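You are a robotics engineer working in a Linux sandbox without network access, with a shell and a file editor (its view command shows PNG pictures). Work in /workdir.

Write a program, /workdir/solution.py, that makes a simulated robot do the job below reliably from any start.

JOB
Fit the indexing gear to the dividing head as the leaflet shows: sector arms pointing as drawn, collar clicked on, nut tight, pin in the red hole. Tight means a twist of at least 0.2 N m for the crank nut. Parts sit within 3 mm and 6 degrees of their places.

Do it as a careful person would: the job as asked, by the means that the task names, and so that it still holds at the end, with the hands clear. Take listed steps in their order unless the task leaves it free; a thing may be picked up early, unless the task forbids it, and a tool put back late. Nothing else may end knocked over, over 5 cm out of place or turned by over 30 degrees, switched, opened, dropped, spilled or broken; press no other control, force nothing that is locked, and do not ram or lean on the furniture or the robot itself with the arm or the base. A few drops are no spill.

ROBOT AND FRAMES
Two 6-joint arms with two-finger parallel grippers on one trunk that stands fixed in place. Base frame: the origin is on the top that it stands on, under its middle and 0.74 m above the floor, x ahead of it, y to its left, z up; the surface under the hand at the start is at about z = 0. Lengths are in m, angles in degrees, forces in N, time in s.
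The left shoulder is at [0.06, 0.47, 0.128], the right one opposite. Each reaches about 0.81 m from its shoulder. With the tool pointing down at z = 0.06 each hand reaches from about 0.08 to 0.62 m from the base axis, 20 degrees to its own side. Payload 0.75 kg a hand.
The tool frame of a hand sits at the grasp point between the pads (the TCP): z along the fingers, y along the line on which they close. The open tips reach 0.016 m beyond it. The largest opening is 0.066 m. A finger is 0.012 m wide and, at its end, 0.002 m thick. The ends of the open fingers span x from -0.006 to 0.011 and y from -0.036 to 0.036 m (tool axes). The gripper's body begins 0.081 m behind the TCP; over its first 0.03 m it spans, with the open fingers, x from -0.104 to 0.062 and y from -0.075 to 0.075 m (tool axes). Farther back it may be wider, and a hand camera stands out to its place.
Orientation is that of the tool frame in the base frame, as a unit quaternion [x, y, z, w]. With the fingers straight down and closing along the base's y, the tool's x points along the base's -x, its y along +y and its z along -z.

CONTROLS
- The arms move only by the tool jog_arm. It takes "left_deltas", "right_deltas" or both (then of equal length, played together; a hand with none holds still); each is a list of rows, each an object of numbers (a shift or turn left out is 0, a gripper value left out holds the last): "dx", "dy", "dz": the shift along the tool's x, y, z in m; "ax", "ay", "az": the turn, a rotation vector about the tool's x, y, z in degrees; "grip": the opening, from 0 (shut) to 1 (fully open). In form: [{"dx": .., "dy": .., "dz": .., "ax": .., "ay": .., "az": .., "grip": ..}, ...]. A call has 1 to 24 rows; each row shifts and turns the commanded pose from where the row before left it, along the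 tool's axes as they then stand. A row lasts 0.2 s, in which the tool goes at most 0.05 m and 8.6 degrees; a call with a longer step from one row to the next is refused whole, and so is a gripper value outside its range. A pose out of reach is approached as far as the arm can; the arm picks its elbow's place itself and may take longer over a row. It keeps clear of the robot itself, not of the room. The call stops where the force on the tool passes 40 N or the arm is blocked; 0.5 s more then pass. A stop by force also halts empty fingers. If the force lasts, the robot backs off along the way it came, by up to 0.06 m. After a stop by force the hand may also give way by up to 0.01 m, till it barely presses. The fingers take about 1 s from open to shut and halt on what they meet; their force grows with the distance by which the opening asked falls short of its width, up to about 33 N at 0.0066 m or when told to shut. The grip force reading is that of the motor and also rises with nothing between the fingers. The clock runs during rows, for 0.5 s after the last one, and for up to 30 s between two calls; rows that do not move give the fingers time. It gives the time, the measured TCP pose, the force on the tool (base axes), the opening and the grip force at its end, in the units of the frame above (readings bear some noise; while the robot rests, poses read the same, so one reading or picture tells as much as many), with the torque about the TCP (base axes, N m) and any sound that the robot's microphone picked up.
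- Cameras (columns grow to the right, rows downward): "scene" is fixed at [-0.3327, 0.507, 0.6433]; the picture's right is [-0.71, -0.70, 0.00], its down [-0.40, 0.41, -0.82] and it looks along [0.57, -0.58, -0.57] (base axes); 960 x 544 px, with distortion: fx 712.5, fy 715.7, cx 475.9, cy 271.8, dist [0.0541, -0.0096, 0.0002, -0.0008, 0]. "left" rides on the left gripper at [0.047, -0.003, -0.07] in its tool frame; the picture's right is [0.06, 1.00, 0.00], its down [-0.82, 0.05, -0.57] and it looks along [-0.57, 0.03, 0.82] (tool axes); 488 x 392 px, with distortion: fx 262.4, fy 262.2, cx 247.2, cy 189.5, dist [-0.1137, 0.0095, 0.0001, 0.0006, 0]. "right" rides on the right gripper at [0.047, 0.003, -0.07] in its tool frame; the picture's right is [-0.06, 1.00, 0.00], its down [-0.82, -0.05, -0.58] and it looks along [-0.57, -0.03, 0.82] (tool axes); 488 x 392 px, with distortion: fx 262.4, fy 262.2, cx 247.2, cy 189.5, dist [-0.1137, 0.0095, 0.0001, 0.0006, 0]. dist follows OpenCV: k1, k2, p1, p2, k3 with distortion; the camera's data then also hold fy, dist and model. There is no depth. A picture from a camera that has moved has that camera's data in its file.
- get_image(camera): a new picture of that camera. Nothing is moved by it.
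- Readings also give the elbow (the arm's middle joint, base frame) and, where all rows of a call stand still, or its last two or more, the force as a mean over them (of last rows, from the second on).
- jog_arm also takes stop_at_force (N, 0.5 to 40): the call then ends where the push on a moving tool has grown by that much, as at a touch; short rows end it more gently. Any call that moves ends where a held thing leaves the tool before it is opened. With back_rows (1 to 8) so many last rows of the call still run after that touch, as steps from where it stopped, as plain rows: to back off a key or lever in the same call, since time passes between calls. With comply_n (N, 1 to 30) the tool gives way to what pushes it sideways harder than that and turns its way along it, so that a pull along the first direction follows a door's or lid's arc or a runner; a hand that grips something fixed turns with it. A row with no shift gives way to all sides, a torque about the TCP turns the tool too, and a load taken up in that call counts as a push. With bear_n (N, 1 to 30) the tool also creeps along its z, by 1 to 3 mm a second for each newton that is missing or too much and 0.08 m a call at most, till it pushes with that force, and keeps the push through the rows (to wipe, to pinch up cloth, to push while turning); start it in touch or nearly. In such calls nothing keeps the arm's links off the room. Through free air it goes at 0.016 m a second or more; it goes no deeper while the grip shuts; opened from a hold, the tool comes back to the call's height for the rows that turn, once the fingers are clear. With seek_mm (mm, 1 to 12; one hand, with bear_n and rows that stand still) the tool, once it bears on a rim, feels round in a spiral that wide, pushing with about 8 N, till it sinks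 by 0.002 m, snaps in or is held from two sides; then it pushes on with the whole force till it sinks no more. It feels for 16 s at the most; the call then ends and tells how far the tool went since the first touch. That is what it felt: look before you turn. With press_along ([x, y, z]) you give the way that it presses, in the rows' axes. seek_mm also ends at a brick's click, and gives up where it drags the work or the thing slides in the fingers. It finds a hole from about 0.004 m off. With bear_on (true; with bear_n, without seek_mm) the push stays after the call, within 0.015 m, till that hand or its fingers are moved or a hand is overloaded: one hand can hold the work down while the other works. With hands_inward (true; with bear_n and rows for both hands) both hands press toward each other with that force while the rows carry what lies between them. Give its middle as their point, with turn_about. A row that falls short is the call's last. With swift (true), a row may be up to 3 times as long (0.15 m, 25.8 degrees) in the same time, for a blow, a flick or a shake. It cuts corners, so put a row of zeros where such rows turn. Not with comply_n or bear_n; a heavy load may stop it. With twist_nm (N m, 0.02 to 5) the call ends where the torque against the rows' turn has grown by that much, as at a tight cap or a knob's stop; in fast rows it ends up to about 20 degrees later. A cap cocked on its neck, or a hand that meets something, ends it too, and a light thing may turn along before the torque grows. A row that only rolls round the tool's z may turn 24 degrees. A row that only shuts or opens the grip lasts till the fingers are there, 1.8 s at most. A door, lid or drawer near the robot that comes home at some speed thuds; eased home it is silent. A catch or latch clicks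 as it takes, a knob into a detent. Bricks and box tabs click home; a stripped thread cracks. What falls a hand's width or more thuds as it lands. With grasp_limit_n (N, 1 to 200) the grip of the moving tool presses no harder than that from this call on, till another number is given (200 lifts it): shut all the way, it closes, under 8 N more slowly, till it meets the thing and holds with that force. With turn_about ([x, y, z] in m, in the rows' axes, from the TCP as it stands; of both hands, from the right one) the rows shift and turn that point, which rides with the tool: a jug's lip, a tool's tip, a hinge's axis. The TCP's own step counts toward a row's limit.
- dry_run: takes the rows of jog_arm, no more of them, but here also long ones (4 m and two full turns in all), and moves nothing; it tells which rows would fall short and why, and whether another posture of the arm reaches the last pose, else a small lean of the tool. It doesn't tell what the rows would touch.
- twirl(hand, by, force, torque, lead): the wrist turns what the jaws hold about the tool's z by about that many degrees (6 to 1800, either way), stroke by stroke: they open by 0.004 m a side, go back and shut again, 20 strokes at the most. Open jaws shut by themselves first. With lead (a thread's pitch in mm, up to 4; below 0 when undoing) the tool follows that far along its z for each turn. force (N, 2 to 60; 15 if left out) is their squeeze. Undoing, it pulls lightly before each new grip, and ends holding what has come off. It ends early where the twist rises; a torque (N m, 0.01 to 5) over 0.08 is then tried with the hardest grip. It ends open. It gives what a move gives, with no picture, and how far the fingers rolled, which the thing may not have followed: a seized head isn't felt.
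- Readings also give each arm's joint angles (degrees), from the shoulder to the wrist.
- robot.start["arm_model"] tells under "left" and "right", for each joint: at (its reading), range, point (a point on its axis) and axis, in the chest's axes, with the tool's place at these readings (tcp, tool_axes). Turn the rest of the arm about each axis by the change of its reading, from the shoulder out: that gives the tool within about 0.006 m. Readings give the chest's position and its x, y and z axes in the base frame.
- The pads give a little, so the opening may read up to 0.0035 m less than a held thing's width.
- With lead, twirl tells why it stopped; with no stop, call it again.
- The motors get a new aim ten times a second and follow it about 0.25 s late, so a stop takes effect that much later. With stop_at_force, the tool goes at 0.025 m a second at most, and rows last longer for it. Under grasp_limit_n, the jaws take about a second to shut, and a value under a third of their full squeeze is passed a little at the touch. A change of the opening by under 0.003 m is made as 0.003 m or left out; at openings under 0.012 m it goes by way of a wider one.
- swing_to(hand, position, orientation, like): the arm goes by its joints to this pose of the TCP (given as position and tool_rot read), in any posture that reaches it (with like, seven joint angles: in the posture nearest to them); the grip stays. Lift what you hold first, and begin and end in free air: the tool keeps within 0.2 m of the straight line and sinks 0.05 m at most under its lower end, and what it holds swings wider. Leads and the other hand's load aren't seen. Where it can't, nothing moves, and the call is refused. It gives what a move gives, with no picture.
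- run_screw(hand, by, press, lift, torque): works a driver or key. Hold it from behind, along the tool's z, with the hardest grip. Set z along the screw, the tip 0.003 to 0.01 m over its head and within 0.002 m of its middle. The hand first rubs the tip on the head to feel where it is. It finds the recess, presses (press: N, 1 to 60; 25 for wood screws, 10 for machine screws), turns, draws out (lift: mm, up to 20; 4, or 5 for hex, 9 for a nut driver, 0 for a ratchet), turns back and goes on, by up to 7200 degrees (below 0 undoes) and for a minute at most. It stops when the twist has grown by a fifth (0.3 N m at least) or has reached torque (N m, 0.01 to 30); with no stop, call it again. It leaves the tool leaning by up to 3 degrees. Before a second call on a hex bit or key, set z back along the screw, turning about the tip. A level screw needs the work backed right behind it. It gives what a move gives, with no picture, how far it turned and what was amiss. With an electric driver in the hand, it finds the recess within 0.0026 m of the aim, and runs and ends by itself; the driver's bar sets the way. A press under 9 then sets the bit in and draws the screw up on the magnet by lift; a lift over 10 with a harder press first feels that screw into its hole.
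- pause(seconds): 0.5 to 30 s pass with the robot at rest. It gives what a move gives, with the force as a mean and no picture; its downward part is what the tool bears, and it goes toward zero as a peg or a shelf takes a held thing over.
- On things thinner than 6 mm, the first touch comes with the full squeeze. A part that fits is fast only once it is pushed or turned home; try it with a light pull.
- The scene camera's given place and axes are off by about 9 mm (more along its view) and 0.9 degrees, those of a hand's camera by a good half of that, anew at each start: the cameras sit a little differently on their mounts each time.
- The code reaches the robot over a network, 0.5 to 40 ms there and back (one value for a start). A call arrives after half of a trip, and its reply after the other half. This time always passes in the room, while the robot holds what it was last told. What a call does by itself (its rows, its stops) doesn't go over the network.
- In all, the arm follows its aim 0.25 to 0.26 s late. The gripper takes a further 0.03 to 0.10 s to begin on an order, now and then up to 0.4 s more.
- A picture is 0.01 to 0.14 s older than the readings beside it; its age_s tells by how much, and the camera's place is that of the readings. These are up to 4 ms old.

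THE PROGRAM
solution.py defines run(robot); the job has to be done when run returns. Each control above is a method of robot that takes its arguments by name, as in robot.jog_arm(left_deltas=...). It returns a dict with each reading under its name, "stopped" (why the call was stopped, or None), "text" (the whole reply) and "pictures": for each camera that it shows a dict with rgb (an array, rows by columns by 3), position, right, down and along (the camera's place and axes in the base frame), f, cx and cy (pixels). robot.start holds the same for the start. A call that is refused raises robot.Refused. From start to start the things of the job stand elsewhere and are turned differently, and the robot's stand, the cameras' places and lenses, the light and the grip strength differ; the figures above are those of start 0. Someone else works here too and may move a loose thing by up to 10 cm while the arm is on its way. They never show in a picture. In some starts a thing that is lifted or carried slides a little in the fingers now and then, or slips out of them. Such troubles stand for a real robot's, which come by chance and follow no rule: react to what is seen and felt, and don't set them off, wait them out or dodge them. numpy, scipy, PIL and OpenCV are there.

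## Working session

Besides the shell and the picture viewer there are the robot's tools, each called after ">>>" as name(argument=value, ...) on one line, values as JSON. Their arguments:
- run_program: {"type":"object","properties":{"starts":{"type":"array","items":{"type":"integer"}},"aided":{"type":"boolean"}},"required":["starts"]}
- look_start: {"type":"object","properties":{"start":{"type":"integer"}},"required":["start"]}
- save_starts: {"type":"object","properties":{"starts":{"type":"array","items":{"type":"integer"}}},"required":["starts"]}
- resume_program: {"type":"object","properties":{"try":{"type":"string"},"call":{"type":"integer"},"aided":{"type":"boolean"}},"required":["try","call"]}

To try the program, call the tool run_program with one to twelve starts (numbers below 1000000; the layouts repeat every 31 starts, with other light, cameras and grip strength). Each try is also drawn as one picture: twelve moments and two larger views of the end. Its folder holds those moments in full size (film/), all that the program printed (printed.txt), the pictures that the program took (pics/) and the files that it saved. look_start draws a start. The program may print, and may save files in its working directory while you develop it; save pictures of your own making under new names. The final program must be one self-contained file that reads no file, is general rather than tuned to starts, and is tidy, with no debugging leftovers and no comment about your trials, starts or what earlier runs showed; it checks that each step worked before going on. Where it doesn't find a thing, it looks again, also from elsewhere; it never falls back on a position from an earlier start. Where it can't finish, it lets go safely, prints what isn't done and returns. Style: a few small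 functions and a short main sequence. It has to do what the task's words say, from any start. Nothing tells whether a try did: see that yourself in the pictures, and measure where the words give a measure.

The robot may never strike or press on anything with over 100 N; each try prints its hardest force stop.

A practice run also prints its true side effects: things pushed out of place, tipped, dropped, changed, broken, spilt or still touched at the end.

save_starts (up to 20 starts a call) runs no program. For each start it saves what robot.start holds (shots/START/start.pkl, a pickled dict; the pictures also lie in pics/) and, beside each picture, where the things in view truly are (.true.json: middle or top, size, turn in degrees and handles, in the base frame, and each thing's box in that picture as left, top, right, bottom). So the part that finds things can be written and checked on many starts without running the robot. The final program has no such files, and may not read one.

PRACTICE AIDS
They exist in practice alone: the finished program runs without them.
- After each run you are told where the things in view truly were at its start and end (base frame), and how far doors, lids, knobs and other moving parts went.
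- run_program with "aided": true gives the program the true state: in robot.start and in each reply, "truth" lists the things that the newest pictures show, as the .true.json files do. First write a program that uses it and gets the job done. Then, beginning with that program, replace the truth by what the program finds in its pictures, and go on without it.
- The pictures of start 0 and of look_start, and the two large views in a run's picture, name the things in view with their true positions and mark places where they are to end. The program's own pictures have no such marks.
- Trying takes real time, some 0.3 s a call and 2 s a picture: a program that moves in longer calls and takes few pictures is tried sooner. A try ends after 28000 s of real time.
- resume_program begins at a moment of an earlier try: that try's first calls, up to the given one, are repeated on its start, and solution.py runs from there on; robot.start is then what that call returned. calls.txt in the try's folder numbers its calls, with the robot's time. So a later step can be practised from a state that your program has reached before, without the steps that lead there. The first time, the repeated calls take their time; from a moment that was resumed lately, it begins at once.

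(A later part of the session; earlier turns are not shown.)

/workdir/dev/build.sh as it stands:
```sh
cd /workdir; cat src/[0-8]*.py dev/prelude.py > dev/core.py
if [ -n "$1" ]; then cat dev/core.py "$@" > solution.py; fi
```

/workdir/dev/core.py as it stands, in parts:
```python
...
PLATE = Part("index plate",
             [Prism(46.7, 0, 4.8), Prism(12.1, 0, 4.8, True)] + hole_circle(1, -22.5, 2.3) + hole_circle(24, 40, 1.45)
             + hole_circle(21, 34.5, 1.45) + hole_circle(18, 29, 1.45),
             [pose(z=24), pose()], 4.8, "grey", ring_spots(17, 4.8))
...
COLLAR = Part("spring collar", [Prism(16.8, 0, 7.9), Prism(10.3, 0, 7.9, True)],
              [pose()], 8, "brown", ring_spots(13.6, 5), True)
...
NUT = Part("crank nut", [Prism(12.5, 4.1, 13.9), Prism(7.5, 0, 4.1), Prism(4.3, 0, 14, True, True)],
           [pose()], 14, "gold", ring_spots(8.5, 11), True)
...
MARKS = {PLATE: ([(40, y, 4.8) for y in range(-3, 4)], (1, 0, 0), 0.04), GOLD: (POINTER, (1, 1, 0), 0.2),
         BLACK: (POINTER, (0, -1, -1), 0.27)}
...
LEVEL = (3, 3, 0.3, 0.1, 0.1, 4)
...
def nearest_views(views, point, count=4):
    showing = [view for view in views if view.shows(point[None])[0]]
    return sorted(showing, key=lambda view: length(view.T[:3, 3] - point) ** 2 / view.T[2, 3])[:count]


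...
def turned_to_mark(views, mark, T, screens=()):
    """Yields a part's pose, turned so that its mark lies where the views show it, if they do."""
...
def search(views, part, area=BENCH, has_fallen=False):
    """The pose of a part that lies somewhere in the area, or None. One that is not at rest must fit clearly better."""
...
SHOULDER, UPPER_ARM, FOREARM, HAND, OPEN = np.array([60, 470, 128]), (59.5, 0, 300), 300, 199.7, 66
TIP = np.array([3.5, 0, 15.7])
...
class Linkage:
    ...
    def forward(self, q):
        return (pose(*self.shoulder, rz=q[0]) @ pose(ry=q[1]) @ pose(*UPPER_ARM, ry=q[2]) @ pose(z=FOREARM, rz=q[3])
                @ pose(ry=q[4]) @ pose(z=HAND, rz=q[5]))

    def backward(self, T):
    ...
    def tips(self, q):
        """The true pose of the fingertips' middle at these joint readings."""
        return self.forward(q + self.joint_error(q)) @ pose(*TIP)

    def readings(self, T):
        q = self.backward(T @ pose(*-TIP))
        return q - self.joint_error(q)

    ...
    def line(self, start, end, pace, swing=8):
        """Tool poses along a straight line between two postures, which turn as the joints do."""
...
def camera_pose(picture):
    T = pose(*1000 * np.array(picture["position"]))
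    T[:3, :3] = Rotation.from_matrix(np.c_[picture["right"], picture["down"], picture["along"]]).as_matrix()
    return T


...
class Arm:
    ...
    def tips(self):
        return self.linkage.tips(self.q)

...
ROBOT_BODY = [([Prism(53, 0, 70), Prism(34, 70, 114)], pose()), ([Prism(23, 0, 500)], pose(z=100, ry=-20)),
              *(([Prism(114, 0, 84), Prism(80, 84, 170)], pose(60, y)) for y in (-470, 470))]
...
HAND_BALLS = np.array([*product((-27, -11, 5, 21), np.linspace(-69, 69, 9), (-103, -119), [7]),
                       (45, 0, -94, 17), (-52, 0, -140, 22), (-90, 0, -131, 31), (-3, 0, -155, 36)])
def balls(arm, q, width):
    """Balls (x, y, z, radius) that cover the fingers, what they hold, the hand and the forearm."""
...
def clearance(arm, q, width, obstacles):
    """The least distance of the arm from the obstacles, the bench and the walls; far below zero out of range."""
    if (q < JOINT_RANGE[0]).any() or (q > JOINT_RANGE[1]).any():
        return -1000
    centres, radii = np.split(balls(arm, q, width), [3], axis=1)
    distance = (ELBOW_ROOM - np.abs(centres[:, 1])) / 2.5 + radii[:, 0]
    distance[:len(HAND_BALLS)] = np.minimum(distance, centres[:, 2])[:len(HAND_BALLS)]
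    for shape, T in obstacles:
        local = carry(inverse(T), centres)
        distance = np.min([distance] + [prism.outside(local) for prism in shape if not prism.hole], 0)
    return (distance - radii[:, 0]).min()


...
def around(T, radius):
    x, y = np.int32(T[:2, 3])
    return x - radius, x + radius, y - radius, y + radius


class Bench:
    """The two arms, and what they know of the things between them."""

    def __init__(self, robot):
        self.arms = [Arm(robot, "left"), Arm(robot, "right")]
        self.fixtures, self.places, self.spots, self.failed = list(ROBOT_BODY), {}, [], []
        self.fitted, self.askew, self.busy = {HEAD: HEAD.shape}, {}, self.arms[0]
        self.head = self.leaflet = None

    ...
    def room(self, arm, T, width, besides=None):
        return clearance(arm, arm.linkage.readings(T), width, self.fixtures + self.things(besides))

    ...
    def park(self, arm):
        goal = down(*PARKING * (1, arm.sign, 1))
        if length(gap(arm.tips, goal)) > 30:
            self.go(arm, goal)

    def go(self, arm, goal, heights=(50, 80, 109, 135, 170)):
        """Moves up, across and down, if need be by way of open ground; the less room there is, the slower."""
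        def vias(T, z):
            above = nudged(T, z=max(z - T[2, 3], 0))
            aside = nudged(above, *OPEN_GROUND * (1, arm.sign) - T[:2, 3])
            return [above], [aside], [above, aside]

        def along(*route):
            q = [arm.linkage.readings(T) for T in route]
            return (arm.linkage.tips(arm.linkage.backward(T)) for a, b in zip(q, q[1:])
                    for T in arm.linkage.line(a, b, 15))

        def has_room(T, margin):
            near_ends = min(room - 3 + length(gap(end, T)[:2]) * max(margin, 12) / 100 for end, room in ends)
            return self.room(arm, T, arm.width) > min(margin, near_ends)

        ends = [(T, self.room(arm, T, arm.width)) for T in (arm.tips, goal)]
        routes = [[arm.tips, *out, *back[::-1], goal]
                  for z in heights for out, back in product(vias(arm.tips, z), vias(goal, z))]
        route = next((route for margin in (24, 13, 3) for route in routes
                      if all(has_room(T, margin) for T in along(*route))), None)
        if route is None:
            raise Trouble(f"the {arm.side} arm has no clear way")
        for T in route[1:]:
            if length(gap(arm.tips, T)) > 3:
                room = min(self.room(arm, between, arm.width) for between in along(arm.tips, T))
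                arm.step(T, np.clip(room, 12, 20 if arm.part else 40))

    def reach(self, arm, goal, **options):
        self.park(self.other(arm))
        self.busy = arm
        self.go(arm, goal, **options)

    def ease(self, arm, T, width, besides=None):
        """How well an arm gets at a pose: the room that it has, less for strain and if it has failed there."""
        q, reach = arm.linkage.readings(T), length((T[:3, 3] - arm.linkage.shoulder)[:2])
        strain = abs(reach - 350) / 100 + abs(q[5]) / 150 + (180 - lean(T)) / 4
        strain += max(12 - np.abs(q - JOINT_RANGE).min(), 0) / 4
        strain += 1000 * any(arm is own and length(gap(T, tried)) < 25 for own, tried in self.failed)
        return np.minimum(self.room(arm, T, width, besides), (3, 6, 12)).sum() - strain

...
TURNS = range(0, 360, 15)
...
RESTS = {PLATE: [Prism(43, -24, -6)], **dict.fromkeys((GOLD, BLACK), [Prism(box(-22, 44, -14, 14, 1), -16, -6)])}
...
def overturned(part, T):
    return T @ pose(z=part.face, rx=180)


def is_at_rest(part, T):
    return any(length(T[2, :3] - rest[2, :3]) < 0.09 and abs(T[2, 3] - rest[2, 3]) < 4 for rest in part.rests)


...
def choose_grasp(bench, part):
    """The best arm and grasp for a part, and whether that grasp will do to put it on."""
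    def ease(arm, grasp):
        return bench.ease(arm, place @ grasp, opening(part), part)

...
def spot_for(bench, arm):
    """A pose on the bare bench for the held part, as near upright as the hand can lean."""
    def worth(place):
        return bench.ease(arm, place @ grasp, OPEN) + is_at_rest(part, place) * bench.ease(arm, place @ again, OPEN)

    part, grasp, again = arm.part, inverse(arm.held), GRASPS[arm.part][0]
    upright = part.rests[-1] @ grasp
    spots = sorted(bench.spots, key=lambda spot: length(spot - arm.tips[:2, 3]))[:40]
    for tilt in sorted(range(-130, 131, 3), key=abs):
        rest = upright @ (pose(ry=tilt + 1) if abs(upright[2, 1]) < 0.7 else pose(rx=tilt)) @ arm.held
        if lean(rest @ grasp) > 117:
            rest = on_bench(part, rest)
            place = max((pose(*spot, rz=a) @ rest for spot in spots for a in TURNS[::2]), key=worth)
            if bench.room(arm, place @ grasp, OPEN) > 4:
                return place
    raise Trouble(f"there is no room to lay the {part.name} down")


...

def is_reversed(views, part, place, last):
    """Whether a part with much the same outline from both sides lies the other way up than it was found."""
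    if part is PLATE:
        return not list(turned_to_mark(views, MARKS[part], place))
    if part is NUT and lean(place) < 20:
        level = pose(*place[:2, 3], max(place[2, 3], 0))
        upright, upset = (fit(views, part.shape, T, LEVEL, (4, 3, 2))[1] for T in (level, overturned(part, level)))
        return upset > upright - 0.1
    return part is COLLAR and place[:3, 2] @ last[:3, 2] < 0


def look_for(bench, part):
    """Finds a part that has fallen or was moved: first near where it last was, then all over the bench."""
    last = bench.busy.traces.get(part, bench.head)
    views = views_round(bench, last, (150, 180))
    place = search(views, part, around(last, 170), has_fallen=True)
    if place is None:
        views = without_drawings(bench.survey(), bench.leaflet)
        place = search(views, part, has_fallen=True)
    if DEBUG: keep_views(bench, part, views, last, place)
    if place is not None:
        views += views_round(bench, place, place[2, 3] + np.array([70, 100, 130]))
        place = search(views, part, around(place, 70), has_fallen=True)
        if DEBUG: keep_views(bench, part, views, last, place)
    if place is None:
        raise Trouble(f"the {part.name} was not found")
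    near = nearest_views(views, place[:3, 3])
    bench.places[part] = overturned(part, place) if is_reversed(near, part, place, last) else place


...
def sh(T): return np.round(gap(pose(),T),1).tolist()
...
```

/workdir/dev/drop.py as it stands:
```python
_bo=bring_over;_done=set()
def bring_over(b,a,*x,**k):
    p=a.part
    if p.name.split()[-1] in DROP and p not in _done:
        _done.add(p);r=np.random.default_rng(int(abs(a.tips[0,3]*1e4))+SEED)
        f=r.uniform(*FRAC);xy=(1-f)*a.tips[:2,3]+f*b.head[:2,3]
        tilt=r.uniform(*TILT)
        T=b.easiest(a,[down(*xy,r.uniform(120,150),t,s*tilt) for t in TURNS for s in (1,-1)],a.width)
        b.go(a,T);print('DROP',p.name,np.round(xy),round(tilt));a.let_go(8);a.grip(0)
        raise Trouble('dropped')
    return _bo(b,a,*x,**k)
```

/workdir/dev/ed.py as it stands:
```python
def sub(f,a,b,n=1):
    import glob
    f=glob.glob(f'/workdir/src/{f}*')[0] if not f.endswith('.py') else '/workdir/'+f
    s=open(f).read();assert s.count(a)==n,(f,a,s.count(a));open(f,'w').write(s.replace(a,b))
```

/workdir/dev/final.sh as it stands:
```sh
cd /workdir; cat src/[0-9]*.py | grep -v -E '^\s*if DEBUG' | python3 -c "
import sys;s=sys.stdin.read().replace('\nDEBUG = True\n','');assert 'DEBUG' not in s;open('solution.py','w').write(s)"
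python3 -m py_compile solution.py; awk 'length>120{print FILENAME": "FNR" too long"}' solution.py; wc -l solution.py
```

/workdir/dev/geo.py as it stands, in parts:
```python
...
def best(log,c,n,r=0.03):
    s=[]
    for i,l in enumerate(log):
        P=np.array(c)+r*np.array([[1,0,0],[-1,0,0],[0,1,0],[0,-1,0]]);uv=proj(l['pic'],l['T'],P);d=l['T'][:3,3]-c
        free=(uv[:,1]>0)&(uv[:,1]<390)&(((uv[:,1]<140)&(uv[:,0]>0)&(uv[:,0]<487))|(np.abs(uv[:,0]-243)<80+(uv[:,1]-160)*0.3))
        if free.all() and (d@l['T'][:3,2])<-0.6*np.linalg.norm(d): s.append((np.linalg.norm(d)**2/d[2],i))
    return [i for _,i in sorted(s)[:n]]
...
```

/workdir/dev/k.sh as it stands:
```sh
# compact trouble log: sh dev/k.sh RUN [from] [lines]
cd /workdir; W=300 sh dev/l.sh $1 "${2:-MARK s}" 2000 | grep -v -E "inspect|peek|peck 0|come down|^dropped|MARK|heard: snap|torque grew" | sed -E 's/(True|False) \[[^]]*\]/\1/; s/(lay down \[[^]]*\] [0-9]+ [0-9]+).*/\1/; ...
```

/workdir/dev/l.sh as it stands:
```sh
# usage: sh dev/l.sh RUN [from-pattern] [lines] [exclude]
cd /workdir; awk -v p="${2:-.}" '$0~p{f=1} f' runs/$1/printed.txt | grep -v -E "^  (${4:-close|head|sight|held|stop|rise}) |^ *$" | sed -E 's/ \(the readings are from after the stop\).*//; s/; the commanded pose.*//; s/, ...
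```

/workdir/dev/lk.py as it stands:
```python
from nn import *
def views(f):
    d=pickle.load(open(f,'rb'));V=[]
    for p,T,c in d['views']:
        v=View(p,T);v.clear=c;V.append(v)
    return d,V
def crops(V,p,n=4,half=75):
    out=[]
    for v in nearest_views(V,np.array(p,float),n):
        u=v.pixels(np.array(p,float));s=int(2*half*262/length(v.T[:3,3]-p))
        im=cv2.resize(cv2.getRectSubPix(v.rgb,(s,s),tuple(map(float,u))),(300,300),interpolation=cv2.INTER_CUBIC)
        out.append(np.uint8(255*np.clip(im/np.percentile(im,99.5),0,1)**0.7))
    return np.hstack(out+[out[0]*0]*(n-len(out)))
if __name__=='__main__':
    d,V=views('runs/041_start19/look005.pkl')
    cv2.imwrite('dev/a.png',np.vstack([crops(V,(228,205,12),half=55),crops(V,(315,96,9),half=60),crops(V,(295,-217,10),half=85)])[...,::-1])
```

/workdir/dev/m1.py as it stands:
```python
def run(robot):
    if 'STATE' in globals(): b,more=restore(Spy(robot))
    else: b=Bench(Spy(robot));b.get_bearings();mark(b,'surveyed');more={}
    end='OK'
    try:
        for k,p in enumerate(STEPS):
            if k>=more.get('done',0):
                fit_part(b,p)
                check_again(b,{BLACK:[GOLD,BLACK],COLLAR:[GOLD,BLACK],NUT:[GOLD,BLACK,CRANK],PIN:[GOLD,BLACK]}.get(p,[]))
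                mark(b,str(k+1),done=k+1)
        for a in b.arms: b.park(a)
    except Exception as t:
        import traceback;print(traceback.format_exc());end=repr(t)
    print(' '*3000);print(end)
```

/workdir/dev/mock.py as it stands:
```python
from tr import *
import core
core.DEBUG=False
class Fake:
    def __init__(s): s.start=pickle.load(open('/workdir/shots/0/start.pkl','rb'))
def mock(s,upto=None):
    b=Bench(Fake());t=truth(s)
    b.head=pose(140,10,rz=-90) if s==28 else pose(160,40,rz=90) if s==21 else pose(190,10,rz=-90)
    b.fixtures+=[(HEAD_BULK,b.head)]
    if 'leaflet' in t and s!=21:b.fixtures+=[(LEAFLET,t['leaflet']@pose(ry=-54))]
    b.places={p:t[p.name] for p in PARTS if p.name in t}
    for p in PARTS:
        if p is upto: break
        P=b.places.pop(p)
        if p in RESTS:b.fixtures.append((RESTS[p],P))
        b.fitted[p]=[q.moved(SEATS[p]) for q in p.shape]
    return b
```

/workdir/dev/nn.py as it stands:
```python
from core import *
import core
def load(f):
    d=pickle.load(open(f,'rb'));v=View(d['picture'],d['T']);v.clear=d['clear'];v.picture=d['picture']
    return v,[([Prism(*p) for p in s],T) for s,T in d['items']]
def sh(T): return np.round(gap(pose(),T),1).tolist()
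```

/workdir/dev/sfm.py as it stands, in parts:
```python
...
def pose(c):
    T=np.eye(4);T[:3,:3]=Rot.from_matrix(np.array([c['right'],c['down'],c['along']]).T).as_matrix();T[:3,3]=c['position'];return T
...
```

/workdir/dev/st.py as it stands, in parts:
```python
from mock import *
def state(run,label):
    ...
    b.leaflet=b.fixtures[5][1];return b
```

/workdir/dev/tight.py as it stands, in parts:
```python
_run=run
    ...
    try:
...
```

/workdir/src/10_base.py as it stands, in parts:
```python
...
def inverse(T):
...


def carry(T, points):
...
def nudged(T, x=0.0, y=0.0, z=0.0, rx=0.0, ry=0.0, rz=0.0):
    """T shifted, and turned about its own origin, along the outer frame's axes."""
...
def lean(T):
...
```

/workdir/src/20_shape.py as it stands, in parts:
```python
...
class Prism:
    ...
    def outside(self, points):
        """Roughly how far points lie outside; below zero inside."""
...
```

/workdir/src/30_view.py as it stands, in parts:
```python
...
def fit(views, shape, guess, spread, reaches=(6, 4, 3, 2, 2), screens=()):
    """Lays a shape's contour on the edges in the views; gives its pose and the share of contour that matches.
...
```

```bash
cd /workdir && sh dev/k.sh 050_start59 "MARK 5" 14 | cut -c1-90; grep -A60 "DROP spring" runs/050_start56/printed.txt | grep -E "^take|stop \[|close" | cut -c1-110 | sed 's/  */ /g'; grep -E "lay down|^take" runs/050_start55/printed.txt | head -3; cat > /tmp/t.py <<'E'
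from st import *
from nn import load
b=state('050_start55','surveyed');a=b.arms[1]
v,it=load('runs/050_start55/n011.pkl')
a.q=a.aim=a.linkage.backward(camera_pose(v.picture)@inverse(a.given_mount));a.width=4.7
a.part=PLATE;a.held=inverse(a.tips)@it[0][1];P=b.places.pop(PLATE);b.fixtures.append((RESTS[PLATE],P))
print(a.q,b.room(a,a.tips,5))
pl=spot_for(b,a);g=nudged(pl@inverse(a.held),z=25);print(a.linkage.readings(g),b.room(a,g,5))
for z in (50,109,170):
  G=nudged(g,z=max(z-g[2,3],0))
  print(z,[round(b.room(a,a.linkage.tips(a.linkage.backward(T)),5)) for T in a.linkage.line(a.q,a.linkage.readings(G),15)][::3],np.round(a.linkage.readings(G)))
  print([np.round(a.linkage.backward(T))[3:].astype(int).tolist() for T in a.linkage.line(a.q,a.linkage.readings(G),15)][::5])
E
./py /tmp/t.py
```

```text
take nut left False 9 17.2
 lay down [-40. 150. 0.] 0 9
 [896 jog_arm] stopped in row 15 (left hand): the held thing left the tool
the nut slipped out of the fingers
 found nut [115] ([-14,250,-0],0,0) [([-0.016,0.254,0.007],72,180)
 found nut [116,117] ([-16,255,-5],-1,12) [([-0.016,0.254,0.007],72,180)
no hand has room to take the nut
 found nut [118,119] ([-15,251,-4],-6,11) [([-0.016,0.254,0.007],72,180)
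 found nut [120,121] ([-15,252,-5],15,6) [([-0.016,0.254,0.007],72,180)
no hand has room to take the nut
 found nut [122,123] ([-15,251,-5],-17,9) [([-0.016,0.254,0.007],72,180)
 found nut [124,125] ([-15,252,-5],-2,6) [([-0.016,0.254,0.007],72,180)
no hand has room to take the nut
 found nut [126,127] ([-16,252,-5],-20,9) [([-0.016,0.254,0.007],72,180)
take spring collar left False [-109.9 12.7 125. 47.8 22. 109.8] 30 7.5
 stop [-110. 7. 123. 38. 28. 122.] [-110. 8. 123. 36. 27. 122.]
take spring collar left False [-112.4 12.7 130. 86.2 21.4 -109.6] 40 7.1
 stop [-113. 6. 128. 68. 24. -90.] [-112. 7. 128. 69. 23. -90.]
take spring collar left False [-111.2 18.4 111.4 29.3 43.6 99.4] 20 -4.6
 stop [-111. 13. 108. 26. 52. 104.] [-111. 14. 109. 27. 49. 103.]
take spring collar left False [-114.9 18.4 114.6 45.7 42.6 -97.2] 30 -5.2
 stop [-109. 5. 115. 36. 51. -80.] [-115. 9. 109. 38. 55. -86.]
take spring collar left False [-109.9 12.6 125. 47.8 22. 109.9] 30 7.5
 stop [-110. 7. 123. 38. 28. 121.] [-109. 8. 124. 38. 27. 121.]
take index plate left True [-51.9  19.1 102.6   0.8  63.   -3.4] 0 48.8
take index plate left False [-51.2  30.2  85.7   0.7  68.7  -7.3] 0 13.0
  lay down [  15.6 -120.    21.9] 28 62 [128.5  34.7  98.6 -49.7  92.4  53. ]
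[53.5 16.  80.9 41.6 76.7  2.4] 69.90568905070378
[128.1  31.3  98.6 -49.7  94.5  50.6] 19.455947869584662
50 [70, 45, 30, 31, 34, 41, 12, -39, -32, -19, 19] [128.  31.  99. -50.  94.  51.]
[[42, 77, 2], [26, 88, 11], [11, 96, 16], [-4, 100, 21], [-19, 99, 27], [-33, 97, 36], [-47, 95, 48]]
109 [70, 50, 35, 39, 48, 51, 22, -27, -26, -32, 21] [128.  26.  97. -50.  99.  45.]
[[42, 77, 2], [26, 89, 10], [11, 98, 15], [-4, 102, 18], [-19, 103, 24], [-34, 101, 32], [-48, 100, 43]]
170 [70, 56, 46, 50, 58, 66, 33, -12, -26, -48, 2] [128.  21.  92. -52. 106.  38.]
[[42, 77, 2], [26, 91, 9], [11, 101, 12], [-5, 106, 15], [-21, 108, 19], [-36, 107, 26], [-49, 106, 36]]
```

```bash
cd /workdir && cat > /tmp/t.py <<'E'
from st import *
import glob,re
for f in sorted(glob.glob('runs/0[45]*/printed.txt')):
    L=open(f).read().split('\n');run=f.split('/')[1];b=None
    for l,m in zip(L,L[1:]):
        if "robot's body" in l and m.startswith('  stop ['):
            b=b or Bench(Fake());a=b.arms['right hand' in l]
            q=np.array(re.findall(r'-?\d+\.',m)[:6],float);B=balls(a,q,46)
            d=np.array([p.outside(carry(inverse(T),B[:,:3]))-B[:,3] for s,T in ROBOT_BODY for p in s]);i,j=np.unravel_index(d.argmin(),d.shape)
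            n=len(HAND_BALLS)
            if i<3: print(run,a.side,q.astype(int).tolist(),'prism',i,'ball',HAND_BALLS[j].astype(int).tolist() if j<n else j-n,round(d.min()),'| hand',np.round(d[:3,:n].min(1)).tolist(),HAND_BALLS[d[:3,:n].min(0).argmin()].astype(int).tolist(),'fing',np.round(d[:3,n:n+10].min(1)).tolist())
b=state('050_start56','3');print(b.arms[0].linkage.errors)
E
./py /tmp/t.py
```

```text
050_start56 left [-110, 7, 123, 38, 28, 122] prism 0 ball 0 0 | hand [57.0, 18.0, 22.0] [45, 0, -94, 17] fing [-0.0, 19.0, 34.0]
050_start56 left [-113, 6, 128, 68, 24, -90] prism 0 ball 5 -1 | hand [57.0, 56.0, 15.0] [-90, 0, -131, 31] fing [-1.0, 18.0, 35.0]
050_start56 left [-111, 13, 108, 26, 52, 104] prism 0 ball 5 -5 | hand [61.0, 28.0, 5.0] [45, 0, -94, 17] fing [-5.0, 14.0, 30.0]
050_start56 left [-109, 5, 115, 36, 51, -80] prism 1 ball 3 9 | hand [66.0, 52.0, 16.0] [-27, -69, -103, 7] fing [13.0, 9.0, 18.0]
050_start56 left [-110, 7, 123, 38, 28, 121] prism 0 ball 0 0 | hand [57.0, 17.0, 22.0] [45, 0, -94, 17] fing [0.0, 19.0, 35.0]
[ 1.8 -0.7  0.9 -3.1  0.3 -1.1  0.2  0.  -0.2 -0.   0.1 -0.4 -0.  -0.  -0. ]
```

```bash
cd /workdir && cat > /tmp/e.py <<'E'
from ed import sub
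sub('70','''def is_reversed(views, part, place, last):
    """Whether a part with much the same outline from both sides lies the other way up than it was found."""
    if part is PLATE:
        return not list(turned_to_mark(views, MARKS[part], place))
    if part is NUT and lean(place) < 20:
        level = pose(*place[:2, 3], max(place[2, 3], 0))
        upright, upset = (fit(views, part.shape, T, LEVEL, (4, 3, 2))[1] for T in (level, overturned(part, level)))
        return upset > upright - 0.1
    return part is COLLAR and place[:3, 2] @ last[:3, 2] < 0
''','''def which_way_up(views, part, place, last):
    """The pose of a part with much the same outline from both sides, turned over if that is how it lies."""
    if part is NUT and lean(place) < 20:
        level = pose(*place[:2, 3], max(place[2, 3], 0))
        upright, upset = (fit(views, part.shape, T, LEVEL, (4, 3, 2)) for T in (level, overturned(part, level)))
        return best([(*upright, 0), (*upset, 0.1)])[0]
    is_reversed = part is COLLAR and place[:3, 2] @ last[:3, 2] < 0
    if part is PLATE:
        is_reversed = not list(turned_to_mark(views, MARKS[part], place))
    return overturned(part, place) if is_reversed else place
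''')
sub('70','''    near = nearest_views(views, place[:3, 3])
    bench.places[part] = overturned(part, place) if is_reversed(near, part, place, last) else place
''','''    bench.places[part] = which_way_up(nearest_views(views, place[:3, 3]), part, place, last)
''')
sub('55','''    for shape, T in obstacles:
''','''    # The controller keeps off the robot's body by the joint readings, errors and all.
    misread = arm.linkage.tips(q) @ inverse(arm.linkage.forward(q) @ pose(*TIP))
    for shape, T in obstacles + [(shape, misread @ T) for shape, T in ROBOT_BODY]:
''')
sub('60','''    def go(self, arm, goal, heights=(50, 80, 109, 135, 170)):
        """Moves up, across and down, if need be by way of open ground; the less room there is, the slower."""
''','''    def route(self, arm, goal):
        """A clear way up, across and down, if need be by open ground; None if there is none."""
''')
sub('60','''        def along(*route):
            q = [arm.linkage.readings(T) for T in route]
            return (arm.linkage.tips(arm.linkage.backward(T)) for a, b in zip(q, q[1:])
                    for T in arm.linkage.line(a, b, 15))

''','')
sub('60','''                  for z in heights for out, back in product(vias(arm.tips, z), vias(goal, z))]
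        route = next((route for margin in (24, 13, 3) for route in routes
                      if all(has_room(T, margin) for T in along(*route))), None)
''','''                  for z in (50, 80, 109, 135, 170) for out, back in product(vias(arm.tips, z), vias(goal, z))]
        return next((route for margin in (24, 13, 3) for route in routes
                     if all(has_room(T, margin) for T in along(arm, *route))), None)

    def go(self, arm, goal):
        """Moves along a clear way; the less room there is, the slower."""
        route = self.route(arm, goal)
''')
sub('60','along(arm.tips, T))','along(arm, arm.tips, T))')
sub('60','''    def reach(self, arm, goal, **options):''','''    def reach(self, arm, goal):''')
sub('60','''self.go(arm, goal, **options)''','''self.go(arm, goal)''')
sub('60','''class Bench:''','''def along(arm, *route):
    """The poses that the fingertips pass on a route."""
    q = [arm.linkage.readings(T) for T in route]
    return (arm.linkage.tips(arm.linkage.backward(T)) for a, b in zip(q, q[1:]) for T in arm.linkage.line(a, b, 15))


class Bench:''')
sub('70','''        return bench.ease(arm, place @ grasp, OPEN) + is_at_rest(part, place) * bench.ease(arm, place @ again, OPEN)
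''','''        swing = abs(arm.linkage.readings(place @ grasp)[0] - arm.q[0]) / 40
        retaking = bench.ease(arm, place @ again, OPEN) if is_at_rest(part, place) else 0
        return bench.ease(arm, place @ grasp, OPEN) + retaking - swing
''')
sub('70','''            place = max((pose(*spot, rz=a) @ rest for spot in spots for a in TURNS[::2]), key=worth)
            if bench.room(arm, place @ grasp, OPEN) > 4:
                return place
''','''            places = sorted((pose(*spot, rz=a) @ rest for spot in spots for a in TURNS[::2]), key=worth, reverse=True)
            for place in places[:4]:
                if bench.room(arm, place @ grasp, OPEN) > 4 and bench.route(arm, nudged(place @ grasp, z=25)):
                    return place
''')
E
./py /tmp/e.py; sh dev/build.sh; cat > /tmp/t.py <<'E'
from lk import *
from st import *
import glob,time
b=state('050_start55','surveyed');a=b.arms[1]
v,it=load('runs/050_start55/n011.pkl')
a.q=a.aim=a.linkage.backward(camera_pose(v.picture)@inverse(a.given_mount));a.width=4.7
a.part=PLATE;a.held=inverse(a.tips)@it[0][1];P=b.places.pop(PLATE);b.fixtures.append((RESTS[PLATE],P))
t=time.time();pl=spot_for(b,a);print(sh(pl),a.linkage.readings(pl@inverse(a.held)),time.time()-t)
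b=state('050_start56','3');b.places[COLLAR]=overturned(COLLAR,pose(-14,61))
for k in range(3):
    a,g,p=choose_grasp(b,COLLAR);T=b.places[COLLAR]@g;print(a.side,a.linkage.readings(T),b.room(a,T,46,COLLAR),180-lean(T));b.failed.append((a,T))
o=[]
for f in sorted(glob.glob('runs/0[45][0-9]*/look*.pkl')):
    d,V=views(f)
    if 'nut' not in d['part'] or len(V)<5: continue
    T=search(V,NUT,around(d['place'],70),True);N=nearest_views(V,T[:3,3]);W=which_way_up(N,NUT,T,T)
    level=pose(*T[:2,3],max(T[2,3],0));s=[round(100*fit(N,NUT.shape,X,LEVEL,(4,3,2))[1]) for X in (level,overturned(NUT,level))]
    o.append(f"{d['true'][0][2] if d['true'] else '?'}:{W[2,3]:.0f}/{lean(W):.0f} {s}")
print(' | '.join(o))
E
./py /tmp/t.py
```

```text
[23.9, -122.3, 21.9, -25.5, -14.5, 58.8] [ 61.4  15.4 136.4  70.8  64.5 121. ] 0.6797275543212891
left [-112.1   13.1  137.7  131.5   27.2 -161. ] 3.179196389816333 50.58937287818654
left [-113.2   13.   130.9   88.2   22.2   66.9] 1.2811637348995646 40.0
left [ -94.4   12.5  138.8 -138.7   24.8  146.8] -4.818752695193524 50.58937287818654
0:0/0 [87, 42] | 0:-0/0 [84, 48] | 0:0/0 [94, 40] | 0:-0/0 [92, 66] | 0:-0/0 [94, 62] | 0:-0/0 [93, 55] | 90:13/89 [24, 19] | 174:14/180 [72, 82] | 90:14/89 [18, 14] | 0:1/0 [92, 38] | 0:-0/0 [95, 43] | 0:-0/0 [89, 46] | 0:-0/0 [86, 49] | 0:-0/0 [92, 43] | 0:-0/0 [83, 33] | 180:14/180 [41, 64] | 180:13/180 [39, 65] | 180:13/180 [42, 69] | 180:13/180 [41, 70] | 180:14/180 [40, 69] | 180:13/180 [43, 66] | 180:13/180 [40, 69] | 26:14/180 [59, 80] | 26:14/180 [54, 74] | 26:14/180 [55, 74] | 26:14/180 [56, 75] | 26:14/180 [55, 72] | 180:14/180 [47, 80] | 180:14/180 [56, 82] | 180:14/180 [57, 83] | 180:14/180 [52, 82] | 180:14/180 [55, 81] | 180:15/180 [74, 81] | 180:15/180 [77, 78] | 180:15/180 [77, 78] | 90:15/90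 [15, 11] | 0:2/0 [87, 34]
```

```bash
cd /workdir && sh dev/final.sh; cp -r src src_051; echo "DROP=('plate','arm','collar','crank','nut','pin');SEED=0;FRAC=(0.2,0.75);TILT=(20,65)" > dev/d.py; sh dev/build.sh dev/d.py dev/drop.py dev/m1.py dev/tight.py
```

```text
1451 solution.py
```

>>> run_program(starts=[55,56,57,58,59,63,66,67], aided=true)

```text
start 55: the program ran to its end; ended at 2211 s after 1232 calls; force stops 2, the hardest at 40 N; side effects: none; picture: runs/051_start55/film.png
truly, at the start (base frame, m): index plate middle [0.275, 0.133, 0.027], turned -77.0 degrees; gold sector arm middle [0.348, -0.211, 0.022], turned -85.0 degrees; black sector arm middle [0.354, -0.29, 0.022], turned -85.0 degrees; index crank middle [0.102, -0.094, 0.004], turned 172.0 degrees; index pin middle [0.22, -0.213, 0.008], turned -144.0 degrees; spring collar middle [0.352, -0.006, 0.004], turned 1.0 degrees; crank nut middle [0.145, 0.133, 0.007], turned -169.0 degrees; leaflet middle [0.511, -0.04, 0.133], turned -93.0 degrees; arm rest middle [0.351, -0.247, 0.008], turned -85.0 degrees; disc rest middle [0.275, 0.133, 0.012], turned -112.0 degrees; pin block middle [0.11, -0.3, 0.015], turned -90.0 degrees
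truly, at the end (base frame, m): index plate middle [0.19, 0.01, 0.059], turned -91.0 degrees; gold sector arm middle [0.18, 0.0, 0.067], turned -135.0 degrees; black sector arm middle [0.024, 0.097, 0.004], turned -154.0 degrees; index crank middle [0.102, -0.094, 0.004], turned 172.0 degrees; index pin middle [0.22, -0.213, 0.008], turned -144.0 degrees; spring collar middle [0.188, 0.009, 0.078], turned -90.0 degrees; disc rest middle [0.273, 0.134, 0.012], turned -110.0 degrees; arm rest middle [0.352, -0.247, 0.008], turned -85.0 degrees; pin block middle [0.11, -0.3, 0.015], turned -90.0 degrees; leaflet middle [0.516, -0.042, 0.133], turned -95.0 degrees
                                                                                                                                                                                                                                                                                                                                                                                                                                                                                                                                                                                                                                                                                                                                                                                                                                                                                                                                                                                                                                                                                                                                                                                                                                                                                                                                                                                                                                                                                                                                                                                                                                                                                                                                                                                                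                                                                                                                                                                                                                                                                                                                                                                                                                                                                                                                                                                                                                                                                                                                                                
OKTrouble('the spring collar could not be put on')

start 56: the program ran to its end; ended at 767 s after 425 calls; force stops 0; side effects: none; picture: runs/051_start56/film.png
truly, at the start (base frame, m): index plate middle [0.211, 0.154, 0.027], turned -27.0 degrees; gold sector arm middle [0.315, -0.199, 0.022], turned -92.0 degrees; black sector arm middle [0.313, -0.279, 0.022], turned -92.0 degrees; index crank middle [0.128, -0.143, 0.004], turned 58.0 degrees; index pin middle [0.04, -0.233, 0.008], turned -65.0 degrees; spring collar middle [0.052, 0.176, 0.004], turned -57.0 degrees; crank nut middle [0.338, -0.057, 0.007], turned -104.0 degrees; disc rest middle [0.211, 0.154, 0.012], turned -62.0 degrees; leaflet middle [0.512, -0.067, 0.133], turned -94.0 degrees; arm rest middle [0.314, -0.235, 0.008], turned -92.0 degrees; pin block middle [0.11, -0.3, 0.015], turned -90.0 degrees
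truly, at the end (base frame, m): index plate middle [0.099, 0.321, 0.047], turned 86.0 degrees; gold sector arm middle [0.315, -0.199, 0.022], turned -92.0 degrees; black sector arm middle [0.313, -0.279, 0.022], turned -92.0 degrees; index crank middle [0.128, -0.143, 0.004], turned 58.0 degrees; index pin middle [0.04, -0.233, 0.008], turned -65.0 degrees; spring collar middle [0.052, 0.176, 0.004], turned -57.0 degrees; crank nut middle [0.338, -0.057, 0.007], turned -104.0 degrees; arm rest middle [0.314, -0.235, 0.008], turned -92.0 degrees; pin block middle [0.11, -0.3, 0.015], turned -90.0 degrees; leaflet middle [0.512, -0.067, 0.133], turned -94.0 degrees; disc rest middle [0.211, 0.154, 0.012], turned -62.0 degrees
                                                                                                                                                                                                                                                                                                                                                                                                                                                                                                                                                                                                                                                                                                                                                                                                                                                                                                                                                                                                                                                                                                                                                                                                                                                                                                                                                                                                                                                                                                                                                                                                                                                                                                                               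                                                                                                                                                                                                                                                                                                                                                                                                                                                                                                                                                                                                                                                                                                                                                                                                                   
OKTrouble('the index plate could not be put on')

start 57: the program ran to its end; ended at 1176 s after 592 calls; force stops 0; side effects: none; picture: runs/051_start57/film.png
truly, at the start (base frame, m): index plate middle [0.197, 0.252, 0.027], turned -56.0 degrees; gold sector arm middle [0.2, -0.142, 0.022], turned -66.0 degrees; black sector arm middle [0.233, -0.215, 0.022], turned -66.0 degrees; index crank middle [0.059, -0.115, 0.004], turned 57.0 degrees; index pin middle [0.348, -0.269, 0.008], turned -40.0 degrees; spring collar middle [0.29, 0.158, 0.004], turned 54.0 degrees; crank nut middle [0.175, 0.122, 0.007], turned -32.0 degrees; leaflet middle [0.443, 0.085, 0.133], turned -93.0 degrees; arm rest middle [0.215, -0.175, 0.008], turned -66.0 degrees; disc rest middle [0.197, 0.252, 0.012], turned -91.0 degrees; pin block middle [0.11, -0.3, 0.015], turned -90.0 degrees
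truly, at the end (base frame, m): index plate middle [0.19, 0.01, 0.059], turned -90.0 degrees; gold sector arm middle [0.4, -0.107, 0.009], turned -122.0 degrees; black sector arm middle [0.233, -0.215, 0.022], turned -66.0 degrees; index crank middle [0.059, -0.115, 0.004], turned 57.0 degrees; index pin middle [0.348, -0.269, 0.008], turned -40.0 degrees; spring collar middle [0.29, 0.158, 0.004], turned 54.0 degrees; crank nut middle [0.175, 0.122, 0.007], turned -32.0 degrees; arm rest middle [0.215, -0.175, 0.008], turned -66.0 degrees; leaflet middle [0.452, 0.088, 0.133], turned -92.0 degrees; disc rest middle [0.2, 0.253, 0.012], turned -90.0 degrees; pin block middle [0.11, -0.3, 0.015], turned -90.0 degrees
                                                                                                                                                                                                                                                                                                                                                                                                                                                                                                                                                                                                                                                                                                                                                                                                                                                                                                                                                                                                                                                                                                                                                                                                                                                                                                                                                                                                                                                                                                                                                                                                                                                                                                                                       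                                                                                                                                                                                                                                                                                                                                                                                                                                                                                                                                                                                                                                                                                                                                                                                                       
OKTrouble('the gold sector arm could not be put on')

start 58: the program ran to its end; ended at 3222 s after 1729 calls; force stops 0; side effects: none; picture: runs/051_start58/film.png
truly, at the start (base frame, m): index plate middle [0.154, 0.275, 0.027], turned -17.0 degrees; gold sector arm middle [0.317, -0.111, 0.022], turned -75.0 degrees; black sector arm middle [0.338, -0.188, 0.022], turned -75.0 degrees; index crank middle [0.317, 0.014, 0.004], turned 91.0 degrees; index pin middle [0.226, -0.153, 0.008], turned 154.0 degrees; spring collar middle [0.008, 0.129, 0.004], turned 120.0 degrees; crank nut middle [0.185, 0.183, 0.007], turned 162.0 degrees; leaflet middle [0.484, 0.116, 0.133], turned -88.0 degrees; arm rest middle [0.327, -0.146, 0.008], turned -75.0 degrees; disc rest middle [0.154, 0.275, 0.012], turned -52.0 degrees; pin block middle [0.11, -0.3, 0.015], turned -90.0 degrees
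truly, at the end (base frame, m): index plate middle [0.19, 0.01, 0.059], turned -90.0 degrees; gold sector arm middle [0.18, 0.001, 0.067], turned -138.0 degrees; black sector arm middle [0.18, 0.02, 0.071], turned 134.0 degrees; index crank middle [0.19, -0.008, 0.082], turned -91.0 degrees; index pin middle [0.19, -0.03, 0.083], turned 57.0 degrees; spring collar middle [0.19, 0.01, 0.074], turned 138.0 degrees; crank nut middle [0.19, 0.01, 0.093], turned -59.0 degrees; disc rest middle [0.153, 0.275, 0.012], turned -53.0 degrees; pin block middle [0.11, -0.3, 0.015], turned -90.0 degrees; arm rest middle [0.328, -0.144, 0.008], turned -75.0 degrees; leaflet middle [0.484, 0.116, 0.133], turned -88.0 degrees
                                                                                                                                                                                                                                                                                                                                                                                                                                                                                                                                                                                                                                                                                                                                                                                                                                                                                                                                                                                                                                                                                                                                                                                                                                                                                                                                                                                                                                                                                                                                                                                                                                                                                                                                             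                                                                                                                                                                                                                                                                                                                                                                                                                                                                                                                                                                                                                                                                                                                                           
OK width 40 t0 -0.09 (twist, nut turned) [(-0.01, 0.0), (0.22, 0.0), (0.36, 0.0), (0.3, 0.0), (0.21, 0.0)]

start 59: the program ran to its end; ended at 1130 s after 578 calls; force stops 0; side effects: none; picture: runs/051_start59/film.png
truly, at the start (base frame, m): index plate middle [0.165, 0.21, 0.027], turned -41.0 degrees; gold sector arm middle [0.183, -0.121, 0.022], turned -86.0 degrees; black sector arm middle [0.188, -0.201, 0.022], turned -86.0 degrees; index crank middle [0.048, -0.165, 0.004], turned 21.0 degrees; index pin middle [0.042, -0.099, 0.008], turned 129.0 degrees; spring collar middle [0.289, 0.295, 0.004], turned 78.0 degrees; crank nut middle [0.053, 0.307, 0.007], turned -36.0 degrees; leaflet middle [0.419, 0.023, 0.133], turned -91.0 degrees; arm rest middle [0.185, -0.158, 0.008], turned -86.0 degrees; disc rest middle [0.165, 0.21, 0.012], turned -76.0 degrees; pin block middle [0.06, -0.3, 0.015], turned -90.0 degrees
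truly, at the end (base frame, m): index plate middle [0.14, 0.01, 0.059], turned -90.0 degrees; gold sector arm middle [0.13, 0.001, 0.067], turned -135.0 degrees; black sector arm middle [0.349, -0.203, 0.005], turned -115.0 degrees; index crank middle [0.048, -0.165, 0.004], turned 21.0 degrees; index pin middle [0.042, -0.099, 0.008], turned 129.0 degrees; spring collar middle [0.289, 0.295, 0.004], turned 78.0 degrees; crank nut middle [0.053, 0.307, 0.007], turned -36.0 degrees; arm rest middle [0.186, -0.158, 0.008], turned -86.0 degrees; leaflet middle [0.419, 0.023, 0.133], turned -91.0 degrees; pin block middle [0.06, -0.3, 0.015], turned -90.0 degrees; disc rest middle [0.165, 0.21, 0.012], turned -76.0 degrees
                                                                                                                                                                                                                                                                                                                                                                                                                                                                                                                                                                                                                                                                                                                                                                                                                                                                                                                                                                                                                                                                                                                                                                                                                                                                                                                                                                                                                                                                                                                                                                                                                                                                                                                                    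                                                                                                                                                                                                                                                                                                                                                                                                                                                                                                                                                                                                                                                                                                                                                                                                         
OKTrouble('the black sector arm could not be put on')

start 63: the program ran to its end; ended at 3542 s after 1891 calls; force stops 0; side effects: dv crank was dropped, not set down; dv plate was dropped, not set down; picture: runs/051_start63/film.png
truly, at the start (base frame, m): index plate middle [0.209, 0.21, 0.027], turned -93.0 degrees; gold sector arm middle [0.283, -0.129, 0.022], turned -91.0 degrees; black sector arm middle [0.282, -0.209, 0.022], turned -91.0 degrees; index crank middle [0.203, -0.369, 0.004], turned -28.0 degrees; index pin middle [0.304, -0.029, 0.008], turned -44.0 degrees; spring collar middle [0.23, 0.32, 0.004], turned -86.0 degrees; crank nut middle [0.275, 0.04, 0.007], turned -145.0 degrees; arm rest middle [0.282, -0.166, 0.008], turned -91.0 degrees; leaflet middle [0.467, 0.041, 0.133], turned -88.0 degrees; disc rest middle [0.209, 0.21, 0.012], turned -128.0 degrees; pin block middle [0.11, -0.3, 0.015], turned -90.0 degrees
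truly, at the end (base frame, m): index plate middle [0.19, 0.01, 0.059], turned -90.0 degrees; gold sector arm middle [0.181, 0.0, 0.067], turned -135.0 degrees; black sector arm middle [0.133, 0.141, 0.004], turned -124.0 degrees; index crank middle [0.19, -0.008, 0.082], turned -90.0 degrees; index pin middle [0.19, -0.03, 0.083], turned -135.0 degrees; spring collar middle [0.19, 0.01, 0.074], turned 62.0 degrees; crank nut middle [0.19, 0.01, 0.093], turned -18.0 degrees; disc rest middle [0.208, 0.214, 0.012], turned -125.0 degrees; pin block middle [0.11, -0.3, 0.015], turned -90.0 degrees; arm rest middle [0.285, -0.163, 0.008], turned -90.0 degrees; leaflet middle [0.467, 0.041, 0.133], turned -88.0 degrees
                                                                                                                                                                                                                                                                                                                                                                                                                                                                                                                                                                                                                                                                                                                                                                                                                                                                                                                                                                                                                                                                                                                                                                                                                                                                                                                                                                                                                                                                                                                                                                                                                                                                                                                                         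                                                                                                                                                                                                                                                                                                                                                                                                                                                                                                                                                                                                                                                                                                                                                
OK width 40 t0 -0.08 (twist, nut turned) [(0.14, 0.0), (0.2, 0.0), (0.23, 0.0), (0.26, 0.0), (0.21, 0.0)]

start 66: the program ran to its end; ended at 1492 s after 767 calls; force stops 0; side effects: none; picture: runs/051_start66/film.png
truly, at the start (base frame, m): index plate middle [0.314, 0.237, 0.027], turned -79.0 degrees; gold sector arm middle [0.291, -0.232, 0.022], turned -70.0 degrees; black sector arm middle [0.319, -0.307, 0.022], turned -70.0 degrees; index crank middle [0.078, -0.108, 0.004], turned -99.0 degrees; index pin middle [0.214, -0.167, 0.008], turned 141.0 degrees; spring collar middle [0.359, 0.08, 0.004], turned 15.0 degrees; crank nut middle [0.048, 0.165, 0.007], turned -54.0 degrees; leaflet middle [0.505, 0.073, 0.133], turned -88.0 degrees; arm rest middle [0.304, -0.266, 0.008], turned -70.0 degrees; disc rest middle [0.314, 0.237, 0.012], turned -114.0 degrees; pin block middle [0.11, -0.3, 0.015], turned -90.0 degrees
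truly, at the end (base frame, m): index plate middle [0.19, 0.01, 0.059], turned -90.0 degrees; gold sector arm middle [0.181, 0.001, 0.067], turned -135.0 degrees; black sector arm middle [0.181, 0.02, 0.071], turned 134.0 degrees; index crank middle [0.132, 0.022, 0.004], turned 82.0 degrees; index pin middle [0.214, -0.167, 0.008], turned 141.0 degrees; spring collar middle [0.19, 0.01, 0.074], turned -30.0 degrees; crank nut middle [0.048, 0.165, 0.007], turned -54.0 degrees; arm rest middle [0.303, -0.266, 0.008], turned -70.0 degrees; pin block middle [0.11, -0.3, 0.015], turned -90.0 degrees; leaflet middle [0.505, 0.073, 0.133], turned -88.0 degrees
                                                                                                                                                                                                                                                                                                                                                                                                                                                                                                                                                                                                                                                                                                                                                                                                                                                                                                                                                                                                                                                                                                                                                                                                                                                                                                                                                                                                                                                                                                                                                                                                                                                                                                                                                                                                     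                                                                                                                                                                                                                                                                                                                                                                                                                                                                                                                                                                                                                                                                                                                                             
OKTrouble('the index crank could not be put on')

start 67: the program ran to its end; ended at 2927 s after 1566 calls; force stops 0; side effects: none; picture: runs/051_start67/film.png
truly, at the start (base frame, m): index plate middle [0.292, 0.233, 0.027], turned -68.0 degrees; gold sector arm middle [0.308, -0.167, 0.022], turned -123.0 degrees; black sector arm middle [0.264, -0.234, 0.022], turned -123.0 degrees; index crank middle [0.199, 0.139, 0.004], turned -108.0 degrees; index pin middle [0.001, -0.29, 0.008], turned 164.0 degrees; spring collar middle [0.052, 0.191, 0.004], turned -13.0 degrees; crank nut middle [0.136, 0.308, 0.007], turned 136.0 degrees; leaflet middle [0.471, -0.006, 0.133], turned -90.0 degrees; arm rest middle [0.288, -0.198, 0.008], turned -123.0 degrees; disc rest middle [0.292, 0.233, 0.012], turned -103.0 degrees; pin block middle [0.11, -0.3, 0.015], turned -90.0 degrees
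truly, at the end (base frame, m): index plate middle [0.19, 0.01, 0.059], turned -89.0 degrees; gold sector arm middle [0.181, 0.0, 0.067], turned -134.0 degrees; black sector arm middle [0.034, 0.086, 0.004], turned -139.0 degrees; index crank middle [0.191, -0.008, 0.082], turned -88.0 degrees; index pin middle [0.191, -0.03, 0.083], turned -21.0 degrees; spring collar middle [0.19, 0.01, 0.074], turned 23.0 degrees; crank nut middle [0.19, 0.01, 0.093], turned 32.0 degrees; disc rest middle [0.292, 0.233, 0.012], turned -103.0 degrees; pin block middle [0.11, -0.3, 0.015], turned -90.0 degrees; arm rest middle [0.288, -0.197, 0.008], turned -124.0 degrees
                                                                                                                                                                                                                                                                                                                                                                                                                                                                                                                                                                                                                                                                                                                                                                                                                                                                                                                                                                                                                                                                                                                                                                                                                                                                                                                                                                                                                                                                                                                                                                                                                                                                                                                                                                                                    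                                                                                                                                                                                                                                                                                                                                                                                                                                                                                                                                                                                                                                                                                 
OK width 40 t0 -0.14 (twist, nut turned) [(0.12, 0.0), (0.1, -1.0), (0.14, -1.0), (0.13, -2.0), (0.18, -3.0)]
```

```bash
cd /workdir && cp good_049.py solution.py
```

```text
(no output)
```

```bash
cd /workdir; grep -A400 "MARK 5" runs/051_start67/printed.txt | grep -E "twist|seat|inspect (crank nut|index)|MARK|peck|torque grew|heard|missed" | sed -E 's/pla\(.*cra\(/cra(/; s/col\([^)]*\)//; s/ \(the readings.*//; s/  +/ /g' | cut -c1-150 | tail -22; for s in 55 63 67; do grep "inspect black" runs/051_start$s/printed.txt | head -2 | cut -c1-90; done; grep -h -E "^   twist" runs/04[368]_*/printed.txt runs/05*/printed.txt | sed 's/   twist //; s/ //g; s/0\././g' | tr '\n' ' '
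```

```text
MARK 5 936
 [956 jog_arm] heard: thud
 inspect crank nut [158, 159] [0.1, -0.2, 7.6, -1.6, -1.0, 0.0] 0.85 cra(190,-8,82|-89,2) nut(190,10,100|-88,0)
 [1327 jog_arm] stopped in row 15 (left hand): the torque grew by the amount asked; the commanded pose is now the measured one
 seat 130 -0.15
 seat 22 0.27
 [1346 jog_arm] stopped in row 4 (left hand): the torque grew by the amount asked; the commanded pose is now the measured one
 twist [-0.31, 0.21, 0.25, 0.21, 0.22] 1.8 89.7
 inspect crank nut [160, 161] [0.1, -0.1, 0.4, -0.9, -1.1, 0.0] 0.82 cra(189,-8,82|-93,0) nut(190,10,93|34,0)
 inspect index crank [166, 167] [-0.0, 0.0, -0.0, 0.0, -0.0, -2.9] 0.86 cra(189,-8,82|-93,0) nut(190,10,93|34,0)
MARK 6 1380
 [1404 jog_arm] heard: thud
 peck 0 21 [-0.5 -0.8 20.4]
 peck 1 21 [ 0.1 0.4 21.1]
 peck 2 21 [-0.4 -0.7 13.1]
 peck 0 4.5 [ 0.3 -0.2 3.1]
 peck 1 4.5 [ 1.7 -0. 3.8]
 inspect index pin [182, 183] [-0.8, 1.4, 0.8, -0.1, 0.0, -0.0] 0.85 cra(191,-8,82|-87,0) pin(192,-30,84|-20,2) nut(190,10,93|36,0)
MARK 7 1534
OK width 40 t0 -0.14 (twist, nut turned) [(0.12, 0.0), (0.1, -1.0), (0.14, -1.0), (0.13, -2.0), (0.18, -3.0)]
  inspect black sector arm [66, 67] [0.3, -0.4, 0.8, 0.9, -1.0, 0.1] 0.8 pla(190,10,59|-91
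  inspect black sector arm [70, 71] [0.3, -0.6, 0.0, -0.0, 0.0, 0.1] 0.76 pla(190,10,59|-9
  inspect black sector arm [76, 77] [0.2, -0.2, 0.7, 1.0, -0.8, 1.0] 0.77 pla(190,10,59|-9
  inspect black sector arm [80, 81] [0.3, -0.3, 0.0, -0.0, 0.0, 1.1] 0.71 pla(190,10,59|-9
  inspect black sector arm [62, 63] [0.2, -0.1, 0.5, -0.8, -0.1, 0.4] 0.78 pla(190,10,59|-
  inspect black sector arm [66, 67] [0.2, -0.1, 0.0, -0.0, -0.0, 0.4] 0.75 pla(190,10,59|-
[-.12,.29,.33,.37,.35]2.089.2 [-.18,.36,.31,.35,.29]1.789.3 [-.22,.3,.32,.16,.34]2.189.4 [-.07,.28,.28,.34,.36]2.09.0 [-.04,.27,.25,.3,.26]1.487.9 [-.18,.33,.29,.29,.22]1.889.3 [.04,.41,.35,.14,.26]1.689.9 [-.21,.21,.24,.23,.31]1.991.9 [-.1,.37,.36,.41,.44]2.189.0 [-.11,.26,.22,.21,.27]2.09.0 [-.08,.32,.32,.41,.4]2.388.9 [-.19,.31,.25,.31,.3]2.091.0 [-.04,.36,.33,.32,.28]1.689.1 [-.25,.31,.37,.33,.27]2.388.0 [-.14,.27,.33,.27,.33]1.788.8 [-.06,.33,.34,.31,.31]2.188.2 [-.21,.3,.35,.33,.33]2.088.6 [-.21,.16,.22,.24,.22]1.789.7 [-.12,.31,.23,.27,.24]1.789.7 [-.09,.19,.27,.22,.22]1.487.7 [-.06,.29,.28,.27,.17]1.189.0 [-.27,.25,.33,.31,.29]2.589.0 [-.15,.3,.31,.27,.24]1.988.1 [-.03,.31,.39,.32,.23]1.288.6 [-.07,.33,.31,.33,.29]1.488.8 [-.27,.24,.3,.2,.27]2.391.1 [-.19,.31,.3,.21,.23]1.891.0 [-.11,.25,.28,.18,.22]1.689.6 [-.31,.21,.25,.21,.22]1.889.7 
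```

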